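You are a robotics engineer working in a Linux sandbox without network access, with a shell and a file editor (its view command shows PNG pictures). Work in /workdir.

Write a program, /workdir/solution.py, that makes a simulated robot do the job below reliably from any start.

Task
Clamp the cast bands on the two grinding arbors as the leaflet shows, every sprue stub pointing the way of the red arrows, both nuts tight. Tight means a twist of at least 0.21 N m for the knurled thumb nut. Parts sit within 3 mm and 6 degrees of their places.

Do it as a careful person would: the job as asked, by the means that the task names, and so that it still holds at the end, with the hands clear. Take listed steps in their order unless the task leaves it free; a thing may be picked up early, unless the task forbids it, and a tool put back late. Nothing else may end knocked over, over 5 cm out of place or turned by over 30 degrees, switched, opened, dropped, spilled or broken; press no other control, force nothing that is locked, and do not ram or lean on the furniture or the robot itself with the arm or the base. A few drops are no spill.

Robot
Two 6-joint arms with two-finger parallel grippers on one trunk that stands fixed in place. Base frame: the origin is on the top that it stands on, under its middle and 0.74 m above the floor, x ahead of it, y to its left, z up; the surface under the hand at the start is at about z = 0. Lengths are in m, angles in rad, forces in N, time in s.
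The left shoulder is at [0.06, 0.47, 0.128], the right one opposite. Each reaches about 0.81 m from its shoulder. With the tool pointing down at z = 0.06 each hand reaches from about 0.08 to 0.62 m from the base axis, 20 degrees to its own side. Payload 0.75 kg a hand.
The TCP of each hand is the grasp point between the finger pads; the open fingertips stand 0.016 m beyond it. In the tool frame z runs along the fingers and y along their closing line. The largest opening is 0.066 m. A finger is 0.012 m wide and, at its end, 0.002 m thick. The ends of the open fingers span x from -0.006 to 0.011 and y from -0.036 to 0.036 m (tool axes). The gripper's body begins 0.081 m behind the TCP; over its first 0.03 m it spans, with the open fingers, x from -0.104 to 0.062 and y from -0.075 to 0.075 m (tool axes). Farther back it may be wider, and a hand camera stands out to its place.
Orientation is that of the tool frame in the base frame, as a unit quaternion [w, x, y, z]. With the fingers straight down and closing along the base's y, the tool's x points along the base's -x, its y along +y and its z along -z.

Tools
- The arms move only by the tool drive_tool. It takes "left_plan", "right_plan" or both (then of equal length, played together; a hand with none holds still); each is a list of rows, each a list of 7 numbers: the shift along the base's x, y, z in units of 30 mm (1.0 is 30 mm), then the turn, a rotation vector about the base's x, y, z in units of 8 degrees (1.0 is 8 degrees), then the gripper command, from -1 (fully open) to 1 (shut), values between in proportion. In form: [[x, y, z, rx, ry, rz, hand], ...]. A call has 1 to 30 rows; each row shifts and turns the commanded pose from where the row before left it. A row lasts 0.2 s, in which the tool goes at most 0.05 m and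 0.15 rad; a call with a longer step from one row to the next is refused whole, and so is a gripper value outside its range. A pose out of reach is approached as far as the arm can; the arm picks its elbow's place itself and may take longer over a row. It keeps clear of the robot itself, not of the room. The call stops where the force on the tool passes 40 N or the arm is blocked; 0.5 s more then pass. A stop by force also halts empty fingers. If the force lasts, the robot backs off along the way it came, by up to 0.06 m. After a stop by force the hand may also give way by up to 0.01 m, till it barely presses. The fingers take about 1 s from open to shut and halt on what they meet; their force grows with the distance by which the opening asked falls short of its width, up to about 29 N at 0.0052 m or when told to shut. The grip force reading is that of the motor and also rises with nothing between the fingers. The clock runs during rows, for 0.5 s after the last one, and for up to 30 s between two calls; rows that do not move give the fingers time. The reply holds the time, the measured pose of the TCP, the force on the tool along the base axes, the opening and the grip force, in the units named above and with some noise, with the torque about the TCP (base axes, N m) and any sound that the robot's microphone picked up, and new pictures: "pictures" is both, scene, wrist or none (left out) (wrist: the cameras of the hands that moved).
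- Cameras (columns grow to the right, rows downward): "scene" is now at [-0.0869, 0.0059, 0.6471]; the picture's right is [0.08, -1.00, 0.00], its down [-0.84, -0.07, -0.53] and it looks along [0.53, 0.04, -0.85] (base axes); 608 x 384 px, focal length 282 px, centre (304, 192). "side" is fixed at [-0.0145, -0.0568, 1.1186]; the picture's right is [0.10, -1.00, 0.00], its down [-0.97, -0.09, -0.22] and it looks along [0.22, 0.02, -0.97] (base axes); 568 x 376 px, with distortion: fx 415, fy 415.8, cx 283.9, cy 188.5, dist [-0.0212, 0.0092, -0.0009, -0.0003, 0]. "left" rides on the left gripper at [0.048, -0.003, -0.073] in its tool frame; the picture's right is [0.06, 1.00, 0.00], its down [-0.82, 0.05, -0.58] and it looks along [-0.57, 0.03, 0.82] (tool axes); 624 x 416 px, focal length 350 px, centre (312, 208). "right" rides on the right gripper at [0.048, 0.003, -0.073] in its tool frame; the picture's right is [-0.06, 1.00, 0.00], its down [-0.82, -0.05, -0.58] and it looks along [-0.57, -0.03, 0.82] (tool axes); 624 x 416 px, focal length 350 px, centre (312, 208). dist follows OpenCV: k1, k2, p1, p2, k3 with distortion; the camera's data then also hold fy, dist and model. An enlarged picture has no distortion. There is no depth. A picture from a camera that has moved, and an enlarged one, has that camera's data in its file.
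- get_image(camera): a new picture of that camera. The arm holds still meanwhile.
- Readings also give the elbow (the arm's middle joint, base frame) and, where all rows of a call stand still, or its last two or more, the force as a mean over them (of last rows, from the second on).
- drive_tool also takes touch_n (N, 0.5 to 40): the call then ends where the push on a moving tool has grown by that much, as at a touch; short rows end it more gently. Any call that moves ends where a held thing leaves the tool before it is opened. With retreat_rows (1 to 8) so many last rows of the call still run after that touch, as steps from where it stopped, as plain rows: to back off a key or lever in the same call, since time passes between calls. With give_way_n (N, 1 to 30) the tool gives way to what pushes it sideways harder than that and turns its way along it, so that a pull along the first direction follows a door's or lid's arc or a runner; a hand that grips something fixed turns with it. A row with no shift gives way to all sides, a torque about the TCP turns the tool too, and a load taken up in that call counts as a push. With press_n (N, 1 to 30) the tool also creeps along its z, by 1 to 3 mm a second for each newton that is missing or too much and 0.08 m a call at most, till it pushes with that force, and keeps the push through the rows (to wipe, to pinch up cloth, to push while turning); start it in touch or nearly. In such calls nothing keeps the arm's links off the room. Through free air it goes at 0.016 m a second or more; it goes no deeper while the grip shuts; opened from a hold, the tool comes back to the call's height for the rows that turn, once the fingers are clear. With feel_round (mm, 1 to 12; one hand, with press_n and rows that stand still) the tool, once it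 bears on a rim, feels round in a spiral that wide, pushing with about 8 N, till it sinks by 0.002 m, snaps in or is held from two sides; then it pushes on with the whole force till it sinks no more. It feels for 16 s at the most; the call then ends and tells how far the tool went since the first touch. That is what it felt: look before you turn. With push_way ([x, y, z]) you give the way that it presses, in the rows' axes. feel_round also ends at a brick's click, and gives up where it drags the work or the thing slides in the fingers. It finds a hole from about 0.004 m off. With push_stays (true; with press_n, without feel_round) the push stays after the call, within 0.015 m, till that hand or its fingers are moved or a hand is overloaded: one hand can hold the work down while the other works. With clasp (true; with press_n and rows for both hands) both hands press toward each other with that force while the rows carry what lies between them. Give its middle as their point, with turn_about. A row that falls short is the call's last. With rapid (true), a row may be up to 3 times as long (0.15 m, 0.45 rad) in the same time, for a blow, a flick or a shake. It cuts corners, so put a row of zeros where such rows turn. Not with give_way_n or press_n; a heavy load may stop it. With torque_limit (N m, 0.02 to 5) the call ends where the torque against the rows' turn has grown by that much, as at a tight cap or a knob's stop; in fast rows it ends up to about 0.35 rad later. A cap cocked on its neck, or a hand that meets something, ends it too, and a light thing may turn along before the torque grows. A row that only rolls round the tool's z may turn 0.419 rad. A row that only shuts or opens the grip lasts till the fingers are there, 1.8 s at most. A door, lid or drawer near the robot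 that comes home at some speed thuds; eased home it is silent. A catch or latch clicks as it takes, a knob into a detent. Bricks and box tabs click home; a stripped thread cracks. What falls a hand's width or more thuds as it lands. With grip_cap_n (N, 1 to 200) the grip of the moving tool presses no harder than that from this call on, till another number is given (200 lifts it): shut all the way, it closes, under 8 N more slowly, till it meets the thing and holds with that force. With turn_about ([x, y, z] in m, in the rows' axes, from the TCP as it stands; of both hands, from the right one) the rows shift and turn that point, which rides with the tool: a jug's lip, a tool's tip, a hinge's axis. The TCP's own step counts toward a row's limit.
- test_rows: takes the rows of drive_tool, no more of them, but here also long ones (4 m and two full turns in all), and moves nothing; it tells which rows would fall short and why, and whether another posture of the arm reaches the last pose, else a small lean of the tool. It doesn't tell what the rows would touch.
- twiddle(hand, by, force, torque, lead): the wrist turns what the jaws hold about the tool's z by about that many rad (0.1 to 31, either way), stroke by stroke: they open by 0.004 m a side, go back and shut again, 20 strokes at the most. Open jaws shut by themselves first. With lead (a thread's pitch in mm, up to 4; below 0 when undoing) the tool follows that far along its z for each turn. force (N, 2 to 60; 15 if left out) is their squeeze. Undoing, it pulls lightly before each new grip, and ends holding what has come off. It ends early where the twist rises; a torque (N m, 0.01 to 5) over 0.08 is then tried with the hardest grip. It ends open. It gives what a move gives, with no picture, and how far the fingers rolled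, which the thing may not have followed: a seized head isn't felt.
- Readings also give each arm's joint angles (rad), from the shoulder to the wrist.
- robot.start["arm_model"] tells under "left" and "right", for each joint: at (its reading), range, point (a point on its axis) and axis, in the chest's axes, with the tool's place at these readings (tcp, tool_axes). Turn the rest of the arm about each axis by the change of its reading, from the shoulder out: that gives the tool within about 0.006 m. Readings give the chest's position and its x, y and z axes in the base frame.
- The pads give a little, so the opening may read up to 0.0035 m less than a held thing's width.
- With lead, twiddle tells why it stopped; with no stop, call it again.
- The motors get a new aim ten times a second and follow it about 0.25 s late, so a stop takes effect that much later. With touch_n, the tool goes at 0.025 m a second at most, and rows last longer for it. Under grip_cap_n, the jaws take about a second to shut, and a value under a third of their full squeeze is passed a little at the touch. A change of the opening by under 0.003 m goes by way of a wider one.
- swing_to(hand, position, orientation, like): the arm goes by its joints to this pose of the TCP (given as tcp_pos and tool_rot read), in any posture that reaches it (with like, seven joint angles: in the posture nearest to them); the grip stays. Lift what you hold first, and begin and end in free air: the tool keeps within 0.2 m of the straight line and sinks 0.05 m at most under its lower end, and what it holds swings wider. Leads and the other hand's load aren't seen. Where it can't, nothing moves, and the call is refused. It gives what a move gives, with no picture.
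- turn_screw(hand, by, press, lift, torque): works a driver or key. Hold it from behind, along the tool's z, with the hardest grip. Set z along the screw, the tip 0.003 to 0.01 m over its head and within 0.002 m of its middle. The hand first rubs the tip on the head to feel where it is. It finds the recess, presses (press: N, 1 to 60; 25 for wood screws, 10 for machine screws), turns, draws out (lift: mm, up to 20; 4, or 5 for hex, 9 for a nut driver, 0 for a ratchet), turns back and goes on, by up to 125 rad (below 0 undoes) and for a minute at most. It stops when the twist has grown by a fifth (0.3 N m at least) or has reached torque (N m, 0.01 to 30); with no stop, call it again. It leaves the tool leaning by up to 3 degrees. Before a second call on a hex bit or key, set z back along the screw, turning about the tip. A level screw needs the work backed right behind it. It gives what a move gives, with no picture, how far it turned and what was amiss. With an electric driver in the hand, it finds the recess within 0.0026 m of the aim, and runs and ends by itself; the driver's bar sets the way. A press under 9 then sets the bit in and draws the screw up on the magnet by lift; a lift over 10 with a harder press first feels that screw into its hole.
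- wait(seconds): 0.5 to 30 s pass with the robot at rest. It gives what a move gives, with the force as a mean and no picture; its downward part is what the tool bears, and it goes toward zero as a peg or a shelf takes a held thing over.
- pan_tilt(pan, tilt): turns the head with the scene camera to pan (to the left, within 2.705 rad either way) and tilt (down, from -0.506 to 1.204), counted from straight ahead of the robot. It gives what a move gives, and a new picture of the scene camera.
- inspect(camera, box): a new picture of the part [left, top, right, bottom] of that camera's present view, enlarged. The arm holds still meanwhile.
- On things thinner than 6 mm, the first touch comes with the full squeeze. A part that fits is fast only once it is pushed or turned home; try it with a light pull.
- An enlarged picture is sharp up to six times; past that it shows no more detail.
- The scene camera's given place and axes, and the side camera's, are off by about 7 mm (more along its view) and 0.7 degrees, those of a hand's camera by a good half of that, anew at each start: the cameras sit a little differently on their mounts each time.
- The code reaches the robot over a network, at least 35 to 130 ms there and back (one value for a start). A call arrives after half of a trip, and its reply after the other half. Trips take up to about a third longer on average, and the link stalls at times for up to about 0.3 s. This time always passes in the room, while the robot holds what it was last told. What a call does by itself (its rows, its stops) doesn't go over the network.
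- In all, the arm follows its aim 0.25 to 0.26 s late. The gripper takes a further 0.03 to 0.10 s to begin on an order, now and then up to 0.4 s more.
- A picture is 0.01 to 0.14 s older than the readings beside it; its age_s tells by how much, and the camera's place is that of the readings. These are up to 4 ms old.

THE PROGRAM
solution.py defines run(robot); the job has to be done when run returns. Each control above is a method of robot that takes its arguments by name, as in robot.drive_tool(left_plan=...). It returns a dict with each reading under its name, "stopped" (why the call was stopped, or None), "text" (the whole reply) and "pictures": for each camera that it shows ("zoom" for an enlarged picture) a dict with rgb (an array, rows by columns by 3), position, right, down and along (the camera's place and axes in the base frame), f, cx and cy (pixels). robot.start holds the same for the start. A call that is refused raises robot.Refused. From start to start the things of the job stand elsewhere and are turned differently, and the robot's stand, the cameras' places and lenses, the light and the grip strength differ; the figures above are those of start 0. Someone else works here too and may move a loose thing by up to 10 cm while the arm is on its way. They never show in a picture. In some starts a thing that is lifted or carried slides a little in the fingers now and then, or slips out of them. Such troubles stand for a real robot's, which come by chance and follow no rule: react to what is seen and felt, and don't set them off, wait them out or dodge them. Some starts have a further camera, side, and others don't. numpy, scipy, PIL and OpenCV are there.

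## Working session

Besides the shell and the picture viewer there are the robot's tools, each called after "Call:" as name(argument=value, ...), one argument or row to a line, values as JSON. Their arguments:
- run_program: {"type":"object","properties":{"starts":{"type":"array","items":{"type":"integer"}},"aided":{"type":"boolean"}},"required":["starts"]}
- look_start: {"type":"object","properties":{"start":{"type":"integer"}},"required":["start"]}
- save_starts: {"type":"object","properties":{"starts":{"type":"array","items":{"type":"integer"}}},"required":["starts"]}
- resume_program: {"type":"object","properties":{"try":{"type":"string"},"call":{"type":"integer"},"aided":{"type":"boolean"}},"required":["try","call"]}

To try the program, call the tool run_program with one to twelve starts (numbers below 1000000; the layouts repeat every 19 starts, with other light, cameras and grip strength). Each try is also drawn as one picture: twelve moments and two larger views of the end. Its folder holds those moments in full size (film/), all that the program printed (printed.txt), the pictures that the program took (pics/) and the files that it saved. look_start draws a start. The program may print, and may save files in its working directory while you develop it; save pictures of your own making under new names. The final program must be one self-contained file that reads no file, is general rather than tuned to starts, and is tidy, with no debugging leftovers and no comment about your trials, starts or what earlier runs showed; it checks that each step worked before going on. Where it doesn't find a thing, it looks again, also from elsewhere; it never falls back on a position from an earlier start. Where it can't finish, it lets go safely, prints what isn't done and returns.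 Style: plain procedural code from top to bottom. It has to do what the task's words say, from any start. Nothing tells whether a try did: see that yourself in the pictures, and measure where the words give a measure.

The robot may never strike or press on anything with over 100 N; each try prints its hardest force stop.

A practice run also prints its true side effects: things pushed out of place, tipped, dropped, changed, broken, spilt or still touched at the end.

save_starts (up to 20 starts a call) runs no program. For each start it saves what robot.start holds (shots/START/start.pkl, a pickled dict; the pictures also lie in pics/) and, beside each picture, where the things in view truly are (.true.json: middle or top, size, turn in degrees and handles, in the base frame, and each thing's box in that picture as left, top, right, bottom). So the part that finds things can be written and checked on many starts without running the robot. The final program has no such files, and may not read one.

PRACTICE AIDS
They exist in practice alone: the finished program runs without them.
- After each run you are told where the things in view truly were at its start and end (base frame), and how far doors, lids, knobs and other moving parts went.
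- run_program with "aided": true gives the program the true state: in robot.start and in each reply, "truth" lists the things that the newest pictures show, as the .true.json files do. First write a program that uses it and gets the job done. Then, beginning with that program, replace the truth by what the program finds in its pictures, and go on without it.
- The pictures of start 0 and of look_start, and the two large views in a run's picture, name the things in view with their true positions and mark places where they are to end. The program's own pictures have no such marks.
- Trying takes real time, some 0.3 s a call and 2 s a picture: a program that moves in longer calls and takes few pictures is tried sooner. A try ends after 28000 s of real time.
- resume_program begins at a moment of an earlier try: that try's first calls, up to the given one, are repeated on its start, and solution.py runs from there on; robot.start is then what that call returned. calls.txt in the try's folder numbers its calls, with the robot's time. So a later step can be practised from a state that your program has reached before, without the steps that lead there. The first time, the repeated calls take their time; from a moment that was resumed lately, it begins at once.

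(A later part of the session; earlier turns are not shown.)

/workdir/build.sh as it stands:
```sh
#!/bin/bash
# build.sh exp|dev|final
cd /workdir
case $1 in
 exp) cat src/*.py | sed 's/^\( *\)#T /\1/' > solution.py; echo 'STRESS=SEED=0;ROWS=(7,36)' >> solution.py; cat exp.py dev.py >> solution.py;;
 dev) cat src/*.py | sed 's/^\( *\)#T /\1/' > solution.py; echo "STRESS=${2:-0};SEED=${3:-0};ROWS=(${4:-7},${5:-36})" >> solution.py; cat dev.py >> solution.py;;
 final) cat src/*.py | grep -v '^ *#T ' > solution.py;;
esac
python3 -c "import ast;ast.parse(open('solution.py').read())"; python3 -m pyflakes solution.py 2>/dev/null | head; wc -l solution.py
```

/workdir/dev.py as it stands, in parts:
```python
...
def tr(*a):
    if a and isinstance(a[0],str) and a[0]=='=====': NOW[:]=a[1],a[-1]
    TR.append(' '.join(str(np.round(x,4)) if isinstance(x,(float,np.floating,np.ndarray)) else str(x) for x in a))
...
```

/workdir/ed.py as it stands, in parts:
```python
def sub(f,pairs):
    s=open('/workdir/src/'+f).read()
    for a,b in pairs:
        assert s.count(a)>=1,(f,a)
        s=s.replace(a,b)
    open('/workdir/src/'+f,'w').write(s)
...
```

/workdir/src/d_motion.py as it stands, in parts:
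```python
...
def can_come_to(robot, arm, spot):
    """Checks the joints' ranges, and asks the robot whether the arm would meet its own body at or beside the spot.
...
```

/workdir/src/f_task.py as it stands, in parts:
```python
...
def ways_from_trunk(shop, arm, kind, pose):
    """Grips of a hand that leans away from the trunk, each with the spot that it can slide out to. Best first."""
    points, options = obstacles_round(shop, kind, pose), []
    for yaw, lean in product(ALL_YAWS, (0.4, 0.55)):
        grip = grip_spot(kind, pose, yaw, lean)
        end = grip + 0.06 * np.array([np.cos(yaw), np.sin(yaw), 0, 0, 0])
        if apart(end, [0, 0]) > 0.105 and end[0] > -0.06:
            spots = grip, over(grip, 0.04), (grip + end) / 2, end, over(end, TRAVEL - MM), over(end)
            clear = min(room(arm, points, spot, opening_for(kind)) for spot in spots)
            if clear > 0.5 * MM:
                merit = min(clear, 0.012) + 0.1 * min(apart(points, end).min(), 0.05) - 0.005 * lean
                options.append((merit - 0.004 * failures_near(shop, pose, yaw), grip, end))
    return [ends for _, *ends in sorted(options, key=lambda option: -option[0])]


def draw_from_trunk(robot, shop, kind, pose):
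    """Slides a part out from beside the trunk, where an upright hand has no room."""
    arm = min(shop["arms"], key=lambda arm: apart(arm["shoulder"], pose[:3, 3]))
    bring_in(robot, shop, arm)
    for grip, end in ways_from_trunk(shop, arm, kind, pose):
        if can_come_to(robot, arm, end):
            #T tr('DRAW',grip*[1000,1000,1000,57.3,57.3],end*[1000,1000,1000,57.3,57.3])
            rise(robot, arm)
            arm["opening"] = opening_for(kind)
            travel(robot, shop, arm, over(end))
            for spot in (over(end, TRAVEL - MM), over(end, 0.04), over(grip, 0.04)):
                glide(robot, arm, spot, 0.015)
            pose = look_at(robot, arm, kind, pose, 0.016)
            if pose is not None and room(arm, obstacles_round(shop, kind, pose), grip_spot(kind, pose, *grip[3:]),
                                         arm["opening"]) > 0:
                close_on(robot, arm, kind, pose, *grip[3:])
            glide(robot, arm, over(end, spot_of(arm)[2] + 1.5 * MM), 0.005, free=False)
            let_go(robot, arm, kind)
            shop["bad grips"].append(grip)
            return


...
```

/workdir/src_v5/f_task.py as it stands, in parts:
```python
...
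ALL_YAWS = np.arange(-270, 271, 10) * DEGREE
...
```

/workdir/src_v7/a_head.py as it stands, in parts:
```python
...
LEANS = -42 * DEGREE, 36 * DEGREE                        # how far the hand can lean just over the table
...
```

```bash
cd /workdir && sed -n 420,703p src/f_task.py
```

```text
    travel(robot, shop, arm, beside[np.argmax(merits)])
    for x, y in PROBES if kind in ("bar", "nut") else PROBES[:3]:
        if not holding(arm, kind):
            break
        held = seen_in_hand(robot, arm, kind, held)
        hanging = tool_at([0, 0, 0, yaw, 0]) @ held
        if tilt_of(hanging) > (4 if kind == "bar" else 8) * DEGREE:
            break
        if kind in BANDS or kind == "bar":
            period = 2 * np.pi if kind in BANDS else np.pi
            yaw += (heading(goal[:, 0]) - heading(hanging[:, 0]) + period / 2) % period - period / 2
        aim = nudged(as_felt(arm, goal), np.array([x, y, 0, 0, 0, 0]))
        settle(robot, arm, spot_for(held, aim, yaw, STUD_TOP + 0.012), 0.015, 2 * MM, 4 * MM)
        if lower(robot, arm, kind, held, aim, yaw):
            if kind not in ("bar", "nut"):
                arm["offsets"].append((spot_of(arm) - spot_for(held, goal, yaw, 0))[:2])
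                #T tr('offset',arm['offsets'][-1]*1000)
            return held, True
        #T tr('JAM' if holding(arm,kind) else 'LOST')
        if holding(arm, kind):
            glide(robot, arm, over(spot_of(arm), spot_for(held, aim, yaw, STUD_TOP + 0.012)[2]), 0.008, free=False)
    return held, False


def seen_on_arbor(robot, shop, arm, kind, goal, wary=False):
    """Looks at the seat from the side of the arrows. Gives the pose of the part there, or None."""
    outer, bore, height, _, _ = SHAPES[kind]
    facing, ring = heading(shop["plate"][:, 0]), kind not in ("bar", "nut")
    place = carried(level(goal[:3, 3], facing), [0 if kind == "bar" else -0.03, 0, 0])[:2]
    travel(robot, shop, arm, spot_at(place, TRAVEL, spot_of(arm)[3] if kind == "bar" else facing))
    view = close_view(robot, arm, goal[:3, 3] + [0, 0, height / 2], 0.12 if kind == "bar" else 0.05)
    image, spread = likeness(view, kind, 1.0), variances(0.8 * MM, 1.0 * MM, 0.01, 0.01)
    starts = [nudged(goal, np.array([x, y, 0, 0, 0, 0]) * MM) for x, y in product((0, -1.2, 1.2), repeat=2)]
    pose, support = max((fit_part(view, image, kind, start, spread, ring) for start in starts), key=lambda fit: fit[1])
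    face = arc([0, 0, height], (outer + bore) / 2, heading(carried(np.linalg.inv(pose), view["pose"][:3, 3])), 1.0)
    pixels = project(view, carried(pose, face[:, :3]))[None]
    tint = sample(image, pixels).mean()
    pose, clarity = along_stub(view, image, kind, pose) if kind in BANDS else (pose, 1)
    #T tr('placed',np.round(difference(pose,goal)*[1000,1000,1000,57.3,57.3,57.3],1),'sup',support,'tint',tint,'stub',clarity);keep('placed',view=view,kind=kind,T=pose,goal=goal)
    band_on_top = kind in SPACERS and max(sample(likeness(view, band, 1.0), pixels).mean() for band in BANDS) > 0.12
    if wary and ring and (support < 0.75 or band_on_top):
        return None
    there = np.abs(difference(pose, goal)[:3]).max() < 4 * MM and support > 0.5 and tint > 0.2 and clarity > 0.1
    return pose if there else None


def turn_band(robot, shop, arm, kind, pose, goal):
    """Turns a band on its arbor till the stub points along the arrow."""
    goal = as_felt(arm, goal)
    pose = level(goal[:3, 3], heading(pose[:, 0]))
    plan = plan_carry(robot, shop, arm, kind, pose, goal, True)
    if plan is None:
        raise RuntimeError(f"there is no room to turn the {kind} on its arbor")
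    yaws = plan["take"][0], plan["put"][0]
    arm["opening"] = opening_for(kind)
    travel(robot, shop, arm, over(grip_spot(kind, pose, yaws[0])))
    held = close_on(robot, arm, kind, pose, yaws[0])
    if held is not None:
        for yaw in np.linspace(*yaws, int(abs(yaws[1] - yaws[0]) / 0.6) + 2)[1:]:
            glide(robot, arm, spot_for(held, goal, yaw, goal[2, 3] + 0.001), free=False)
    let_go(robot, arm, kind)


def twist_after(robot, arm):
    """Turns the wrist clockwise by a small step. Gives the torque against it, the joint's friction included."""
    return roll(robot, arm, -1.2 * DEGREE, 0.1)[arm["hand"] + "_ft_torque"][2]


def wring(robot, arm):
    """Grips the seated nut and turns on in small steps till it is firm or the fingers slip. Gives the hardest twist."""
    friction = np.median([twist_after(robot, arm) for _ in range(5)][1:])
    set_opening(robot, arm, 0)
    twists = [0]
    while holding(arm, "nut") and len(twists) < 22 and max(twists) < FIRM and twists[-1] > max(twists) - 0.1:
        twists.append(twist_after(robot, arm) - friction)
    #T tr('wring',friction,np.round(twists,2))
    return max(twists)


def turning_room(shop, arm, grip):
    """The ends of the widest run of yaws through which the open hand can turn round a nut."""
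    points = obstacles(shop, grip, 0.016)
    clear = np.array([room(arm, points, np.r_[grip, yaw, 0], opening_for("nut")) > 0.012 for yaw in ALL_YAWS])
    runs = ndimage.label(clear)[0]
    return ALL_YAWS[runs == np.bincount(runs, clear).argmax()][[0, -1]]


def screw_down(robot, arm, grip, span, turned, seated):
    """Runs the nut down its stud in long strokes of the wrist, then tightens it. Gives the twist reached.

    The last strokes are slow and short enough for one call, so that the stop on torque cannot miss the seat.
    """
    twists = [0]
    while turned < 2.3 * FREE_RUN and len(twists) < 7:
        start = spot_of(arm)[3]
        if seated:
            twists.append(wring(robot, arm))
            if max(twists) >= FIRM or sum(twist > TIGHT + 0.03 for twist in twists) >= 2:
                break
            seated = max(twists[-2:]) > 0.08 or len(twists) % 2 == 0
        else:
            set_opening(robot, arm, 0)
            if not holding(arm, "nut"):
                break
            angle = max(0.3, start - span[0])
            angle, rate = (angle, 0.4) if turned + angle < FREE_RUN else (min(angle, 4.1), 0.14)
            seated = bool(roll(robot, arm, -angle, rate, angle / (2 * np.pi) * PITCH, torque_limit=0.12)["stopped"])
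            turned += max(0.5, start - spot_of(arm)[3])
            #T tr('stroke',spot_of(arm)*[1000,1000,1000,57.3,57.3],turned/6.283)
        set_opening(robot, arm, opening_for("nut"))
        if apart(spot_of(arm), grip) > 4 * MM:
            rise(robot, arm)
            settle(robot, arm, spot_at(grip, TRAVEL, spot_of(arm)[3]), 0.008, 1.5 * MM, 3 * MM)
        if not seated or spot_of(arm)[3] < span[0] + 0.6:
            roll(robot, arm, span[1] - spot_of(arm)[3], 0.44)
        if np.abs(spot_of(arm)[:3] - grip).max() > (0.7 if seated else 1.2) * MM:
            settle(robot, arm, np.r_[grip, spot_of(arm)[3], 0], 0.003, (0.9 if seated else 1.5) * MM, 1.5 * MM)
    return max(twists)


def tighten(robot, shop, arm, goal, seated=False):
    """Screws down the nut on the stud, gripping it anew if need be. Gives the twist, or 0 if no nut is there."""
    grip = np.r_[as_felt(arm, goal)[:2, 3], THREAD_START]
    span = turning_room(shop, arm, grip)
    #T tr('span',span[0],span[-1])
    for attempt in range(3):
        if not holding(arm, "nut"):
            spot = np.r_[grip, np.clip(spot_of(arm)[3], span[0] + 1, span[1]), 0]
            arm["opening"] = opening_for("nut")
            travel(robot, shop, arm, over(spot))
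            settle(robot, arm, over(spot), 0.02, 1.5 * MM, 3 * MM)
            settle(robot, arm, spot, 0.004, MM, 1.5 * MM)
        twist = screw_down(robot, arm, grip, span, FREE_RUN if attempt or seated else 0, seated and attempt == 0)
        let_go(robot, arm, "nut")
        down = seen_on_arbor(robot, shop, arm, "nut", goal) is not None
        if down and twist >= TIGHT:
            return twist
        if not down and twist == 0 and seen_on_arbor(robot, shop, arm, "nut", frame(grip, goal[:3, :3])) is None:
            return 0
    raise RuntimeError(f"a nut is not down on the bar and tight (twist {twist:.2f} N m)")


def finish_band(robot, shop, arm, kind, seen, goal):
    for attempt in range(4):
        if seen is not None and abs(difference(seen, goal)[5]) < (3 if attempt < 2 else 5) * DEGREE:
            return
        if seen is not None:
            turn_band(robot, shop, arm, kind, seen, goal)
        seen = seen_on_arbor(robot, shop, arm, kind, goal)
    raise RuntimeError(f"the stub of a {kind} does not point along the arrow")


def take_off_cone(robot, shop, arm, kind, goal, yaw):
    """Feels from two sides for a ring that hangs at the top of the arbor. Gives its pose in the hand, or None."""
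    pose = level([*as_felt(arm, goal)[:2, 3], SHANK_TOP - 3 * MM])
    clearance = room_to_grip(shop, arm, kind, pose)
    for side in (yaw, max(yaw - 1.2, yaw + 1.2, key=clearance)):
        if clearance(side) > 2 * MM:
            travel(robot, shop, arm, over(grip_spot(kind, pose, side)))
            held = take(robot, arm, kind, pose, side, 0)
            #T tr('CONE',held is not None,arm['gap'])
            if held is not None:
                return seen_in_hand(robot, arm, kind, held)
            let_go(robot, arm, kind)
    return None


def mount(robot, shop, arm, kind, held, goal, yaw):
    """Puts the held part in its place and checks it there. False if it has to be picked up anew."""
    stop = frame([*goal[:2, 3], THREAD_START], goal[:3, :3]) if kind == "nut" else goal
    held, down = put_on(robot, shop, arm, kind, held, stop, yaw)
    seen = stop if down and kind == "nut" else None
    if seen is None and (down or not holding(arm, kind)):
        over_it = apart(spot_of(arm), goal[:3, 3]) < 0.045
        let_go(robot, arm, kind)
        seen = seen_on_arbor(robot, shop, arm, kind, stop, wary=not down) if over_it else None
        if seen is None and over_it and kind not in ("bar", "nut"):
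            held = take_off_cone(robot, shop, arm, kind, goal, yaw)
            seen = seen_on_arbor(robot, shop, arm, kind, stop, wary=not down) if held is None else None
    if seen is not None and kind in BANDS:
        finish_band(robot, shop, arm, kind, seen, goal)
    if seen is not None and (kind != "nut" or tighten(robot, shop, arm, goal)):
        return True
    if holding(arm, kind):
        put_aside(robot, shop, arm, kind, held)
    else:
        survey(robot, shop)
    return False


def next_part(robot, shop, kind):
    """The best known part of this kind. Without one at an untried place, the head looks again, then the hands."""
    for look in (None, survey, search):
        if look:
            look(robot, shop)
        known = [part for part in shop["parts"] if part["kind"] == kind and (look is search or not part["misses"])]
        if known:
            part = max(known, key=lambda part: part["worth"])
            shop["parts"] = [other for other in shop["parts"] if other is not part]
            return part["pose"]
    raise RuntimeError(f"no {kind} was found that a hand can get at")


def arm_for(shop, kind, place, target):
    """The arm that reaches the part, has missed it least often, reaches the target, and else is the nearer."""
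    return max(shop["arms"], key=lambda arm: (
        can_work_at(arm, place, 0.02), -misses_near(shop, kind, place, [arm["hand"]]), can_work_at(arm, target),
        -max(apart(arm["shoulder"], place), apart(arm["shoulder"], target))))


def fit_one(robot, shop, kind, goal):
    """Brings one part to its goal, by way of the table if one grip cannot do it. Gives the arm that put it there."""
    for _ in range(20):
        pose = next_part(robot, shop, kind)
        place = pose[:3, 3]
        arm = arm_for(shop, kind, place, goal[:3, 3])
        #T tr('=====',kind,arm['hand'],place,'attempt',_)
        bring_in(robot, shop, arm)
        pose = find_from_above(robot, shop, arm, kind, pose)
        pose, plan = (None, None) if pose is None else approach(robot, shop, arm, kind, pose, goal)
        if plan is None:
            if apart(place, [0, 0]) < 0.1 and kind != "bar":
                draw_from_trunk(robot, shop, kind, level([*place[:2], 0]))
            elif pose is not None and (misses_near(shop, kind, place) or not lies_flat(kind, pose)):
                shove(robot, shop, arm, kind, pose)
            shop["misses"].append((kind, place, arm["hand"]))
            survey(robot, shop)
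            continue
        if lies_flat(kind, pose) and abs(pose[2, 3] - POST_TOP) < 4 * MM:
            shop["posts"].append(pose[:3, 3])
        held = take(robot, arm, kind, pose, *plan["take"])
        if held is None:
            shop["bad grips"].append(grip_spot(kind, pose, *plan["take"]))
            let_go(robot, arm, kind)
            survey(robot, shop)
        elif plan["target"] is not goal:
            set_down(robot, shop, arm, kind, held, plan["target"], *plan["put"])
        elif mount(robot, shop, arm, kind, held, goal, plan["put"][0]):
            return arm
    raise RuntimeError(f"the {kind} could not be put on")


def assemble(robot, shop):
    survey(robot, shop)
    for arm in shop["arms"]:
        bring_in(robot, shop, arm)
        calibrate(robot, shop, arm)
    z, mounted = SEAT, []
    for step in STEPS:
        for kind, arbor in zip(step, ARBORS if len(step) == 2 else [ARBORS.mean(0)]):
            goal = shop["plate"] @ level(arbor + [0, 0, z], np.pi / 2 if kind == "bar" else np.pi)
            mounted.append((fit_one(robot, shop, kind, goal), goal))
            shop["needed"].remove(kind)
        z += SHAPES[step[0]][2]
    # The stacks may settle under the nuts, so both are gone over once more.
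    for side, (arm, goal) in zip(HANDS, mounted[-2:]):
        #T tr('===== again',arm['hand'],0)
        bring_in(robot, shop, arm)
        twist = tighten(robot, shop, arm, goal, seated=True)
        if not twist:
            raise RuntimeError(f"the {side} nut is no longer on its stud")
        print(f"The {side} nut is tight: {twist:.2f} N m.")


def release(robot, arm):
    """Lowers whatever the fingers hold till it rests on something, and opens them."""
    if arm["opening"] == 0:
        if arm["gap"] > 3 * MM:
            rows = max(1, int(spot_of(arm)[2] / (4 * MM)))
            send(robot, arm, [np.array([0, 0, -4 * MM, 0, 0, 0])] * rows, touch_n=14)
        set_opening(robot, arm, arm["gap"] + 12 * MM)


def run(robot):
    shop = {"arms": [new_arm(robot.start, hand) for hand in HANDS], "needed": [kind for step in STEPS for kind in step],
            "misses": [], "bad grips": [], "posts": []}
    try:
        assemble(robot, shop)
    except (RuntimeError, ValueError, cv2.error, robot.Refused) as trouble:
        #T tr(traceback.format_exc())
        print(f"Stopped: {trouble}. Not done: {', '.join(shop['needed']) or 'the last check of the nuts'}.")
    for arm in shop["arms"]:
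        release(robot, arm)
        park(robot, shop, arm)
```

```bash
cd /workdir && cat src/e_survey.py
```

```text
# ---------------------------------------------------------------- the bench

def park(robot, shop, arm):
    if not arm["parked"]:
        spot = spot_at([0.33, 0.43 * arm["side"]], 0.17 if "aim" in arm else 0.28, 0)
        if "aim" in arm:
            rise(robot, arm)
            travel(robot, shop, arm, spot)
        swing(robot, arm, spot)
        arm["parked"] = True


def find_leaflet(view):
    """The outline that the leaflet covers on the table as this camera sees it, and the ends of its lower edge."""
    points = grid([0.36, 0], (0.26, 0.5), 2 * MM, 0)
    dimmest = sample(view["rgb"], project(view, points)).min(2)
    _, labels, stats, _ = cv2.connectedComponentsWithStats((dimmest > 1.7 * np.median(dimmest[:100])).astype(np.uint8))
    if len(stats) < 2 or stats[1:, cv2.CC_STAT_AREA].max() < 1000:
        return None, None
    paper = points[labels == 1 + stats[1:, cv2.CC_STAT_AREA].argmax()][:, :2].astype(np.float32)
    hull = cv2.approxPolyDP(cv2.convexHull(paper), 5 * MM, True)[:, 0]
    sides = [(a, b) for a, b in zip(hull, np.roll(hull, -1, 0)) if a[0] + b[0] < 2 * hull[:, 0].mean()]
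    return hull, max(sides, key=lambda side: abs(side[0][1] - side[1][1]))


def find_plate(robot, shop):
    """Fixes the plate's pose, and from it the scene camera's error and white balance."""
    for pan in (0, 0.25, -0.25):
        head = view_of(robot.pan_tilt(pan=pan, tilt=1.2)["pictures"]["scene"])
        head["hidden"] = np.zeros(head["rgb"].shape[:2], np.uint8)
        hull = find_leaflet(head)[0]
        if hull is not None:
            corners = project(head, np.c_[hull, np.zeros(len(hull))])
            cv2.fillPoly(head["hidden"], [np.round(corners).astype(np.int32)], 255)
        plate = plate_match(head, [0.25, 0], (0.25, 0.3), 2 * MM, np.arange(-40, 41, 5) * DEGREE)
        close = view_of(enlarged(robot, "scene", head, plate[:3, 3], 5))
        plate = plate_match(close, plate[:3, 3], (0.08, 0.1), MM, heading(plate[:, 0]) + np.arange(-6, 7, 2) * DEGREE)
        outline = plate_outline(carried(np.linalg.inv(plate), close["pose"][:3, 3]))
        step, _, support = track(close, outline, plate, variances(0.01, 0.015, 0.012, 0.03), (4, 3, 2, 1.5, 1, 1))
        #T tr('plate',nudged(plate,step)[:3,3],support); keep('plate',view=close,head=head['rgb'].astype(np.uint8))
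        if support > 0.55:
            seen = nudged(plate, step)
            shop["plate"] = level([*seen[:2, 3], 0], heading(seen[:, 0]))
            shop["arbors"] = carried(shop["plate"], ARBORS)
            shop["correction"], shop["gains"] = shop["plate"] @ np.linalg.inv(seen), white_balance(close, seen)
            return
    raise RuntimeError("the plate with the arbors was not found")


def scene_view(shop, picture):
    view = view_of(picture, shop["gains"])
    return dict(view, pose=shop["correction"] @ view["pose"])


def could_lie_at(shop, view, kind, place):
    """False for the robot, for drawings on the leaflet and for whatever is on an arbor."""
    sight = np.array([at_height(view, place, z) for z in np.arange(0.02, 0.105, 0.005)])
    on_arbor = min(apart(sight, arbor).min() for arbor in shop["arbors"]) <= 0.016
    on_robot = apart(place, [0, 0]) <= 0.06 or any(apart(place, arm["shoulder"]) <= 0.115 for arm in shop["arms"])
    point, margin = tuple(map(float, place[:2])), 25 * MM if kind.endswith("collar") else 5 * MM
    on_leaflet = shop["paper"] is not None and cv2.pointPolygonTest(shop["paper"], point, True) >= -margin
    return place[0] > -0.08 and not (on_arbor or on_robot or on_leaflet)


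def sightings(shop, view, middle, half):
    """The parts still needed that seem to lie in this stretch of the picture."""
    found = []
    for kind in sorted(set(shop["needed"])):
        image, step = likeness(view, kind, 0.6), 2 * MM if kind == "bar" else MM
        points = grid(middle, np.add(half, 0.07 if kind == "bar" else 0.016), step, levels_of(kind)[0])
        yaws = np.arange(0, 180, 5) * DEGREE
        if kind == "bar":
            scores = bar_scores(view, image, points, step, yaws)
        else:
            scores = np.array([round_scores(view, image, kind, points, step),
                               0.8 * blob_scores(view, image, kind, points, step)])
        score = scores.max(0)
        for row, column in np.argwhere((score > 0.2) & (score == ndimage.maximum_filter(score, 25))):
            place, yaw = points[row, column], yaws[scores[:, row, column].argmax()]
            if could_lie_at(shop, view, kind, place + [0, 0, SHAPES[kind][2]]):
                found.append(dict(kind=kind, pose=level(place, yaw), score=score[row, column]))
    return found


def misses_near(shop, kind, place, hands=HANDS):
    return sum(other == kind and hand in hands and apart(place, where) < 0.012 for other, where, hand in shop["misses"])


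def take_stock(shop, found):
    """Keeps the best sighting at each place, and no more of a kind than are needed. Places tried in vain count less."""
    shop["parts"] = []
    for part in found:
        part["misses"] = misses_near(shop, part["kind"], part["pose"][:3, 3])
        part["worth"] = part["score"] * 0.6 ** part["misses"]
    for part in sorted(found, key=lambda part: -part["worth"]):
        kind, place = part["kind"], part["pose"][:3, 3]
        if (part["misses"] < 4 and sum(other["kind"] == kind for other in shop["parts"]) < shop["needed"].count(kind)
                and all(apart(place, other["pose"][:3, 3]) > 0.018 for other in shop["parts"])):
            shop["parts"].append(part)
    #T tr('stock',*['%s(%d,%d)%.2f'%(p['kind'][:5],*(p['pose'][:2,3]*1000),p['score']) for p in sorted(shop['parts'],key=lambda p:p['kind'])])


def low_things(shop, view):
    """Points on the boards and whatever else covers the table, leaving out the fixture and what it hides."""
    points, table = grid([0.2, 0], (0.3, 0.46), 3 * MM, 0), likeness(view, "table", 0.6)
    covered = np.all([sample(table, project(view, points + [0, 0, z])) < 0.25 for z in (0, PLATE_TOP)], 0)
    for z in np.arange(0, 0.1, 0.004):
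        local = carried(np.linalg.inv(shop["plate"]), at_height(view, points, z))
        covered &= np.any(np.abs(local[..., :2]) > (np.abs(RIM[0]) + 2 * MM if z < PLATE_TOP else [0.016, 0.063]), -1)
    return points[ndimage.binary_opening(covered, np.ones((2, 2)))] + [0, 0, PLATE_TOP]


def survey(robot, shop):
    """With both arms out of the way, maps the loose parts and the free table from the head's camera."""
    for arm in shop["arms"]:
        park(robot, shop, arm)
    if "plate" not in shop:
        find_plate(robot, shop)
    head = scene_view(shop, picture_of(robot, "scene"))
    shop["paper"], shop["paper edge"] = find_leaflet(head)
    found = []
    for x, power in ((0.36, 3.0), (0.07, 2.4)):
        for y in (0.28, 0, -0.28):
            view = scene_view(shop, enlarged(robot, "scene", head, np.array([x, y, 0]), power))
            found += sightings(shop, view, (x, y), (0.17, 0.18))
            #T keep('tile',view=view,middle=(x,y))
    take_stock(shop, found)
    shop["clutter"] = low_things(shop, head)
    #T keep('shop',shop={k:v for k,v in shop.items() if k!='arms'},view=head)


# ---------------------------------------------------------------- room to move

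def drum(place, radius, low, high):
    heights = np.linspace(low, high, int((high - low) / 0.012) + 2)
    return np.vstack([arc([*place[:2], z], radius, count=10)[:, :3] for z in heights])


def obstacles(shop, spare=(np.inf, np.inf), radius=0.0):
    """Points on all that the hand must not touch, less what stands at one place and the clutter within a radius."""
    points = [shop["clutter"][apart(shop["clutter"], spare) > radius], drum([0, 0], 0.052, 0.02, 0.02)]
    points += [drum([0.005 - 0.18 * z, 0], 0.026, z, z) for z in np.arange(0.02, 0.4, 0.02)]
    plate = list(product(np.linspace(*RIM[:2, 0], 15), np.linspace(*RIM[1:3, 1], 29), [PLATE_TOP]))
    points += [carried(shop["plate"], plate)]
    things = [(arbor, 0.014, PLATE_TOP, CONE_TOP) for arbor in shop["arbors"]]
    things += [(arbor, 0.008, CONE_TOP, STUD_TOP) for arbor in shop["arbors"]]
    things += [(place, 0.011, POST_TOP, POST_TOP) for place in shop["posts"]]
    if "bar" not in shop["needed"]:
        things += [(place, 0.013, CONE_TOP, CONE_TOP + 0.008) for place in np.linspace(*shop["arbors"], 7)]
    for part in shop["parts"]:
        outer, _, height, _, _ = SHAPES[part["kind"]]
        top = part["pose"][2, 3] + height
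        things += [(carried(part["pose"], [x, 0, 0]), outer, top - 0.006, top)
                   for x in (np.linspace(-0.048, 0.048, 9) if part["kind"] == "bar" else [0])]
    points += [drum(*thing) for thing in things if apart(thing[0], spare) > 0.012]
    if shop["paper"] is not None:
        edge = line([*shop["paper edge"][0], 0], [*shop["paper edge"][1], 0], 30, 0)[:, :3]
        points += [edge + [0.3 * z, 0, z] for z in np.arange(0, 0.26, 0.015)]
    return np.vstack(points)


def room(arm, points, spot, opening):
    """How far the hand at this spot stays from the points; -1 if the arm cannot be there, nor near it high up."""
    wanted, spot, axes = spot, within_reach(arm, spot), tool_at(spot)[:3, :3]
    way = spot[:3] - WRIST * axes[:, 2] - arm["shoulder"]
    if (apart(spot, wanted) > max(0, 0.5 * spot[2] - 0.022) or apart(way, [0, 0]) < 0.12
            or abs(spot[3] - heading(way)) > arm["range"][5, 1] - 0.1):
        return -1.0
    near = points[(apart(points, spot) < 0.16 + 0.2 * abs(spot[4])) & (points[:, 2] > spot[2] - 2 * MM)] - spot[:3]
    x, y, z = (near @ axes * [1, 1, -1]).T[..., None]
    widths = HAND[:, 2] + opening / 2 * (np.arange(len(HAND)) < 3)
    outside = [np.maximum(HAND[:, 0] - x, x - HAND[:, 1]), np.abs(y) - widths,
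               np.maximum(HAND[:, 3] - z, z - HAND[:, 4])]
    return np.linalg.norm(np.maximum(outside, 0), axis=0).min(initial=0.04)


def yaws_like(yaw):
    return np.add.outer(wrapped(yaw), 2 * np.pi * np.array([-1, 0, 1])).ravel()


def best_yaw(arm, points, place, opening, yaws, near):
    """Of these yaws, the one nearest to a given one that leaves the hand enough room."""
    merits = [min(room(arm, points, np.r_[place, yaw, 0], opening), 0.015) - 0.001 * abs(yaw - near) for yaw in yaws]
    return yaws[np.argmax(merits)]


def rise(robot, arm):
    """Goes straight up to the height for travel. A leaning hand rights itself only there."""
    spot = spot_of(arm)
    if abs(spot[4]) > 0.1:
        glide(robot, arm, over(spot, max(spot[2], TRAVEL - MM)), 0.02)
    if spot[2] < TRAVEL - 0.008 or abs(spot[4]) > 0.1:
        glide(robot, arm, over(spot), 0.02)


def travel(robot, shop, arm, goal):
    """Goes over the studs to the goal, by the clearest of a few ways. A held part is not carried over an arbor."""
    start, points = spot_of(arm), obstacles(shop)
    points = points[points[:, 2] > TRAVEL - 0.012]
    ways = [[goal], [np.r_[start[:3], goal[3:]], goal], [np.r_[goal[:3], start[3:]], goal]]
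    for x in (-0.09, -0.045, 0.045, 0.09):
        for y in (0.06, 0.2):
            place = carried(shop["plate"], [x, y * arm["side"], 0])
            before, after = spot_at(place, TRAVEL, start[3]), spot_at(place, TRAVEL, goal[3])
            ways += [[before, goal], [after, goal], [before, after, goal]]
    best, best_merit = None, -np.inf
    for way in ways:
        legs = [(a, b, max(apart(a, b) / 0.03, abs(b[3] - a[3]) / 0.125)) for a, b in zip([start] + way, way)]
        merit = -0.0001 * sum(rows + 4 for _, _, rows in legs)
        if merit + 0.02 <= best_merit:
            continue
        spots = np.vstack([way_between(arm, a, b, int(1.5 * rows) + 1) for a, b, rows in legs])
        clear = min(0.02, *(room(arm, points, spot, arm["opening"]) for spot in spots))
        if arm["opening"] == 0:
            clear = min(clear, max(0.008, min(apart(spots, arbor).min() for arbor in shop["arbors"]) - 0.008))
        if merit + clear > best_merit:
            best, best_merit = way, merit + clear
    #T tr('travel',len(best),best_merit)
    for spot in best:
        glide(robot, arm, spot)


def bring_in(robot, shop, arm):
    """Makes this the only arm over the bench."""
    for other in shop["arms"]:
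        if other is not arm:
            park(robot, shop, other)
    arm["parked"] = False


def search(robot, shop):
    """Looks over the bench with both hands' cameras, for what is hidden from the head's."""
    found, points = list(shop["parts"]), obstacles(shop)
    x, y = shop["plate"][:2, 3]
    for arm in shop["arms"]:
        bring_in(robot, shop, arm)
        by_plate = y * arm["side"] + 0.05
        for ahead, aside, yaw in [(x, by_plate, 0), (x, by_plate, -2.6), *SEARCHING_VIEWS]:
            place = ahead, aside * arm["side"]
            yaw = best_yaw(arm, points, [*place, TRAVEL], arm["opening"], ALL_YAWS, yaw * arm["side"])
            if room(arm, points, spot_at(place, TRAVEL, yaw), arm["opening"]) > 0.01:
                travel(robot, shop, arm, spot_at(place, TRAVEL, yaw))
                view = hand_view(arm, picture_of(robot, arm["hand"]))
                found += sightings(shop, view, place, (0.16, 0.16))
                #T keep('search',view=view)
    take_stock(shop, found)


def calibrate(robot, shop, arm):
    """Learns the arm's errors and its camera's place from views of the plate and of its own fingers."""
    plate, points, pictures = shop["plate"], obstacles(shop), []
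    for views in CHECKING_VIEWS:
        for x, y, z, yaw in views:
            place = carried(plate, [x, y * arm["side"], 0])
            spot = spot_at(place, z, heading(plate[:, 0]) + arm["side"] * yaw * DEGREE)
            away = np.array([0.2, 0.47 * arm["side"]]) - spot[:2]
            while room(arm, points, spot, OPEN) < 0.015 and apart(spot, plate[:3, 3]) < 0.15:
                spot[:2] += 0.01 * away / np.linalg.norm(away)
            if room(arm, points, spot, OPEN) >= 0.015:
                travel(robot, shop, arm, spot)
                pictures.append(picture_of(robot, arm["hand"]))
        good = learn_errors(arm, pictures, plate) if pictures else []
        #T e=arm['errors'];tr('cal',len(good),len(pictures),np.degrees(e[:6]),e[6],e[7:13]*1000,np.degrees(e[13:]))
        if len(good) >= 6:
            break
    #T keep('cal0',arm=dict(arm),pictures=pictures,plate=plate)
    if len(good) < 3:
        raise RuntimeError(f"the {arm['hand']} hand's camera could not be checked against the plate")
    arm["gains"] = np.median([white_balance(hand_view(arm, picture), plate) for picture in good], 0)
```

```bash
cd /workdir && python3 - <<'E'
from ed import *
sub('f_task.py',[("        if can_come_to(robot, arm, end):\n            #T tr('DRAW'","        if can_come_to(robot, arm, grip) and can_come_to(robot, arm, end):\n            #T tr('DRAW'"),
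("product(ALL_YAWS, (0.4, 0.55))","product(ALL_YAWS, (0.4, LEANS[1]))")])
E
./build.sh dev; python3 - <<'E'
used=set(range(60))
for base in (2014,):
    print([(s,s%19) for s in range(base,base+19)])
E
```

```text
1998 solution.py
[(2014, 0), (2015, 1), (2016, 2), (2017, 3), (2018, 4), (2019, 5), (2020, 6), (2021, 7), (2022, 8), (2023, 9), (2024, 10), (2025, 11), (2026, 12), (2027, 13), (2028, 14), (2029, 15), (2030, 16), (2031, 17), (2032, 18)]
```

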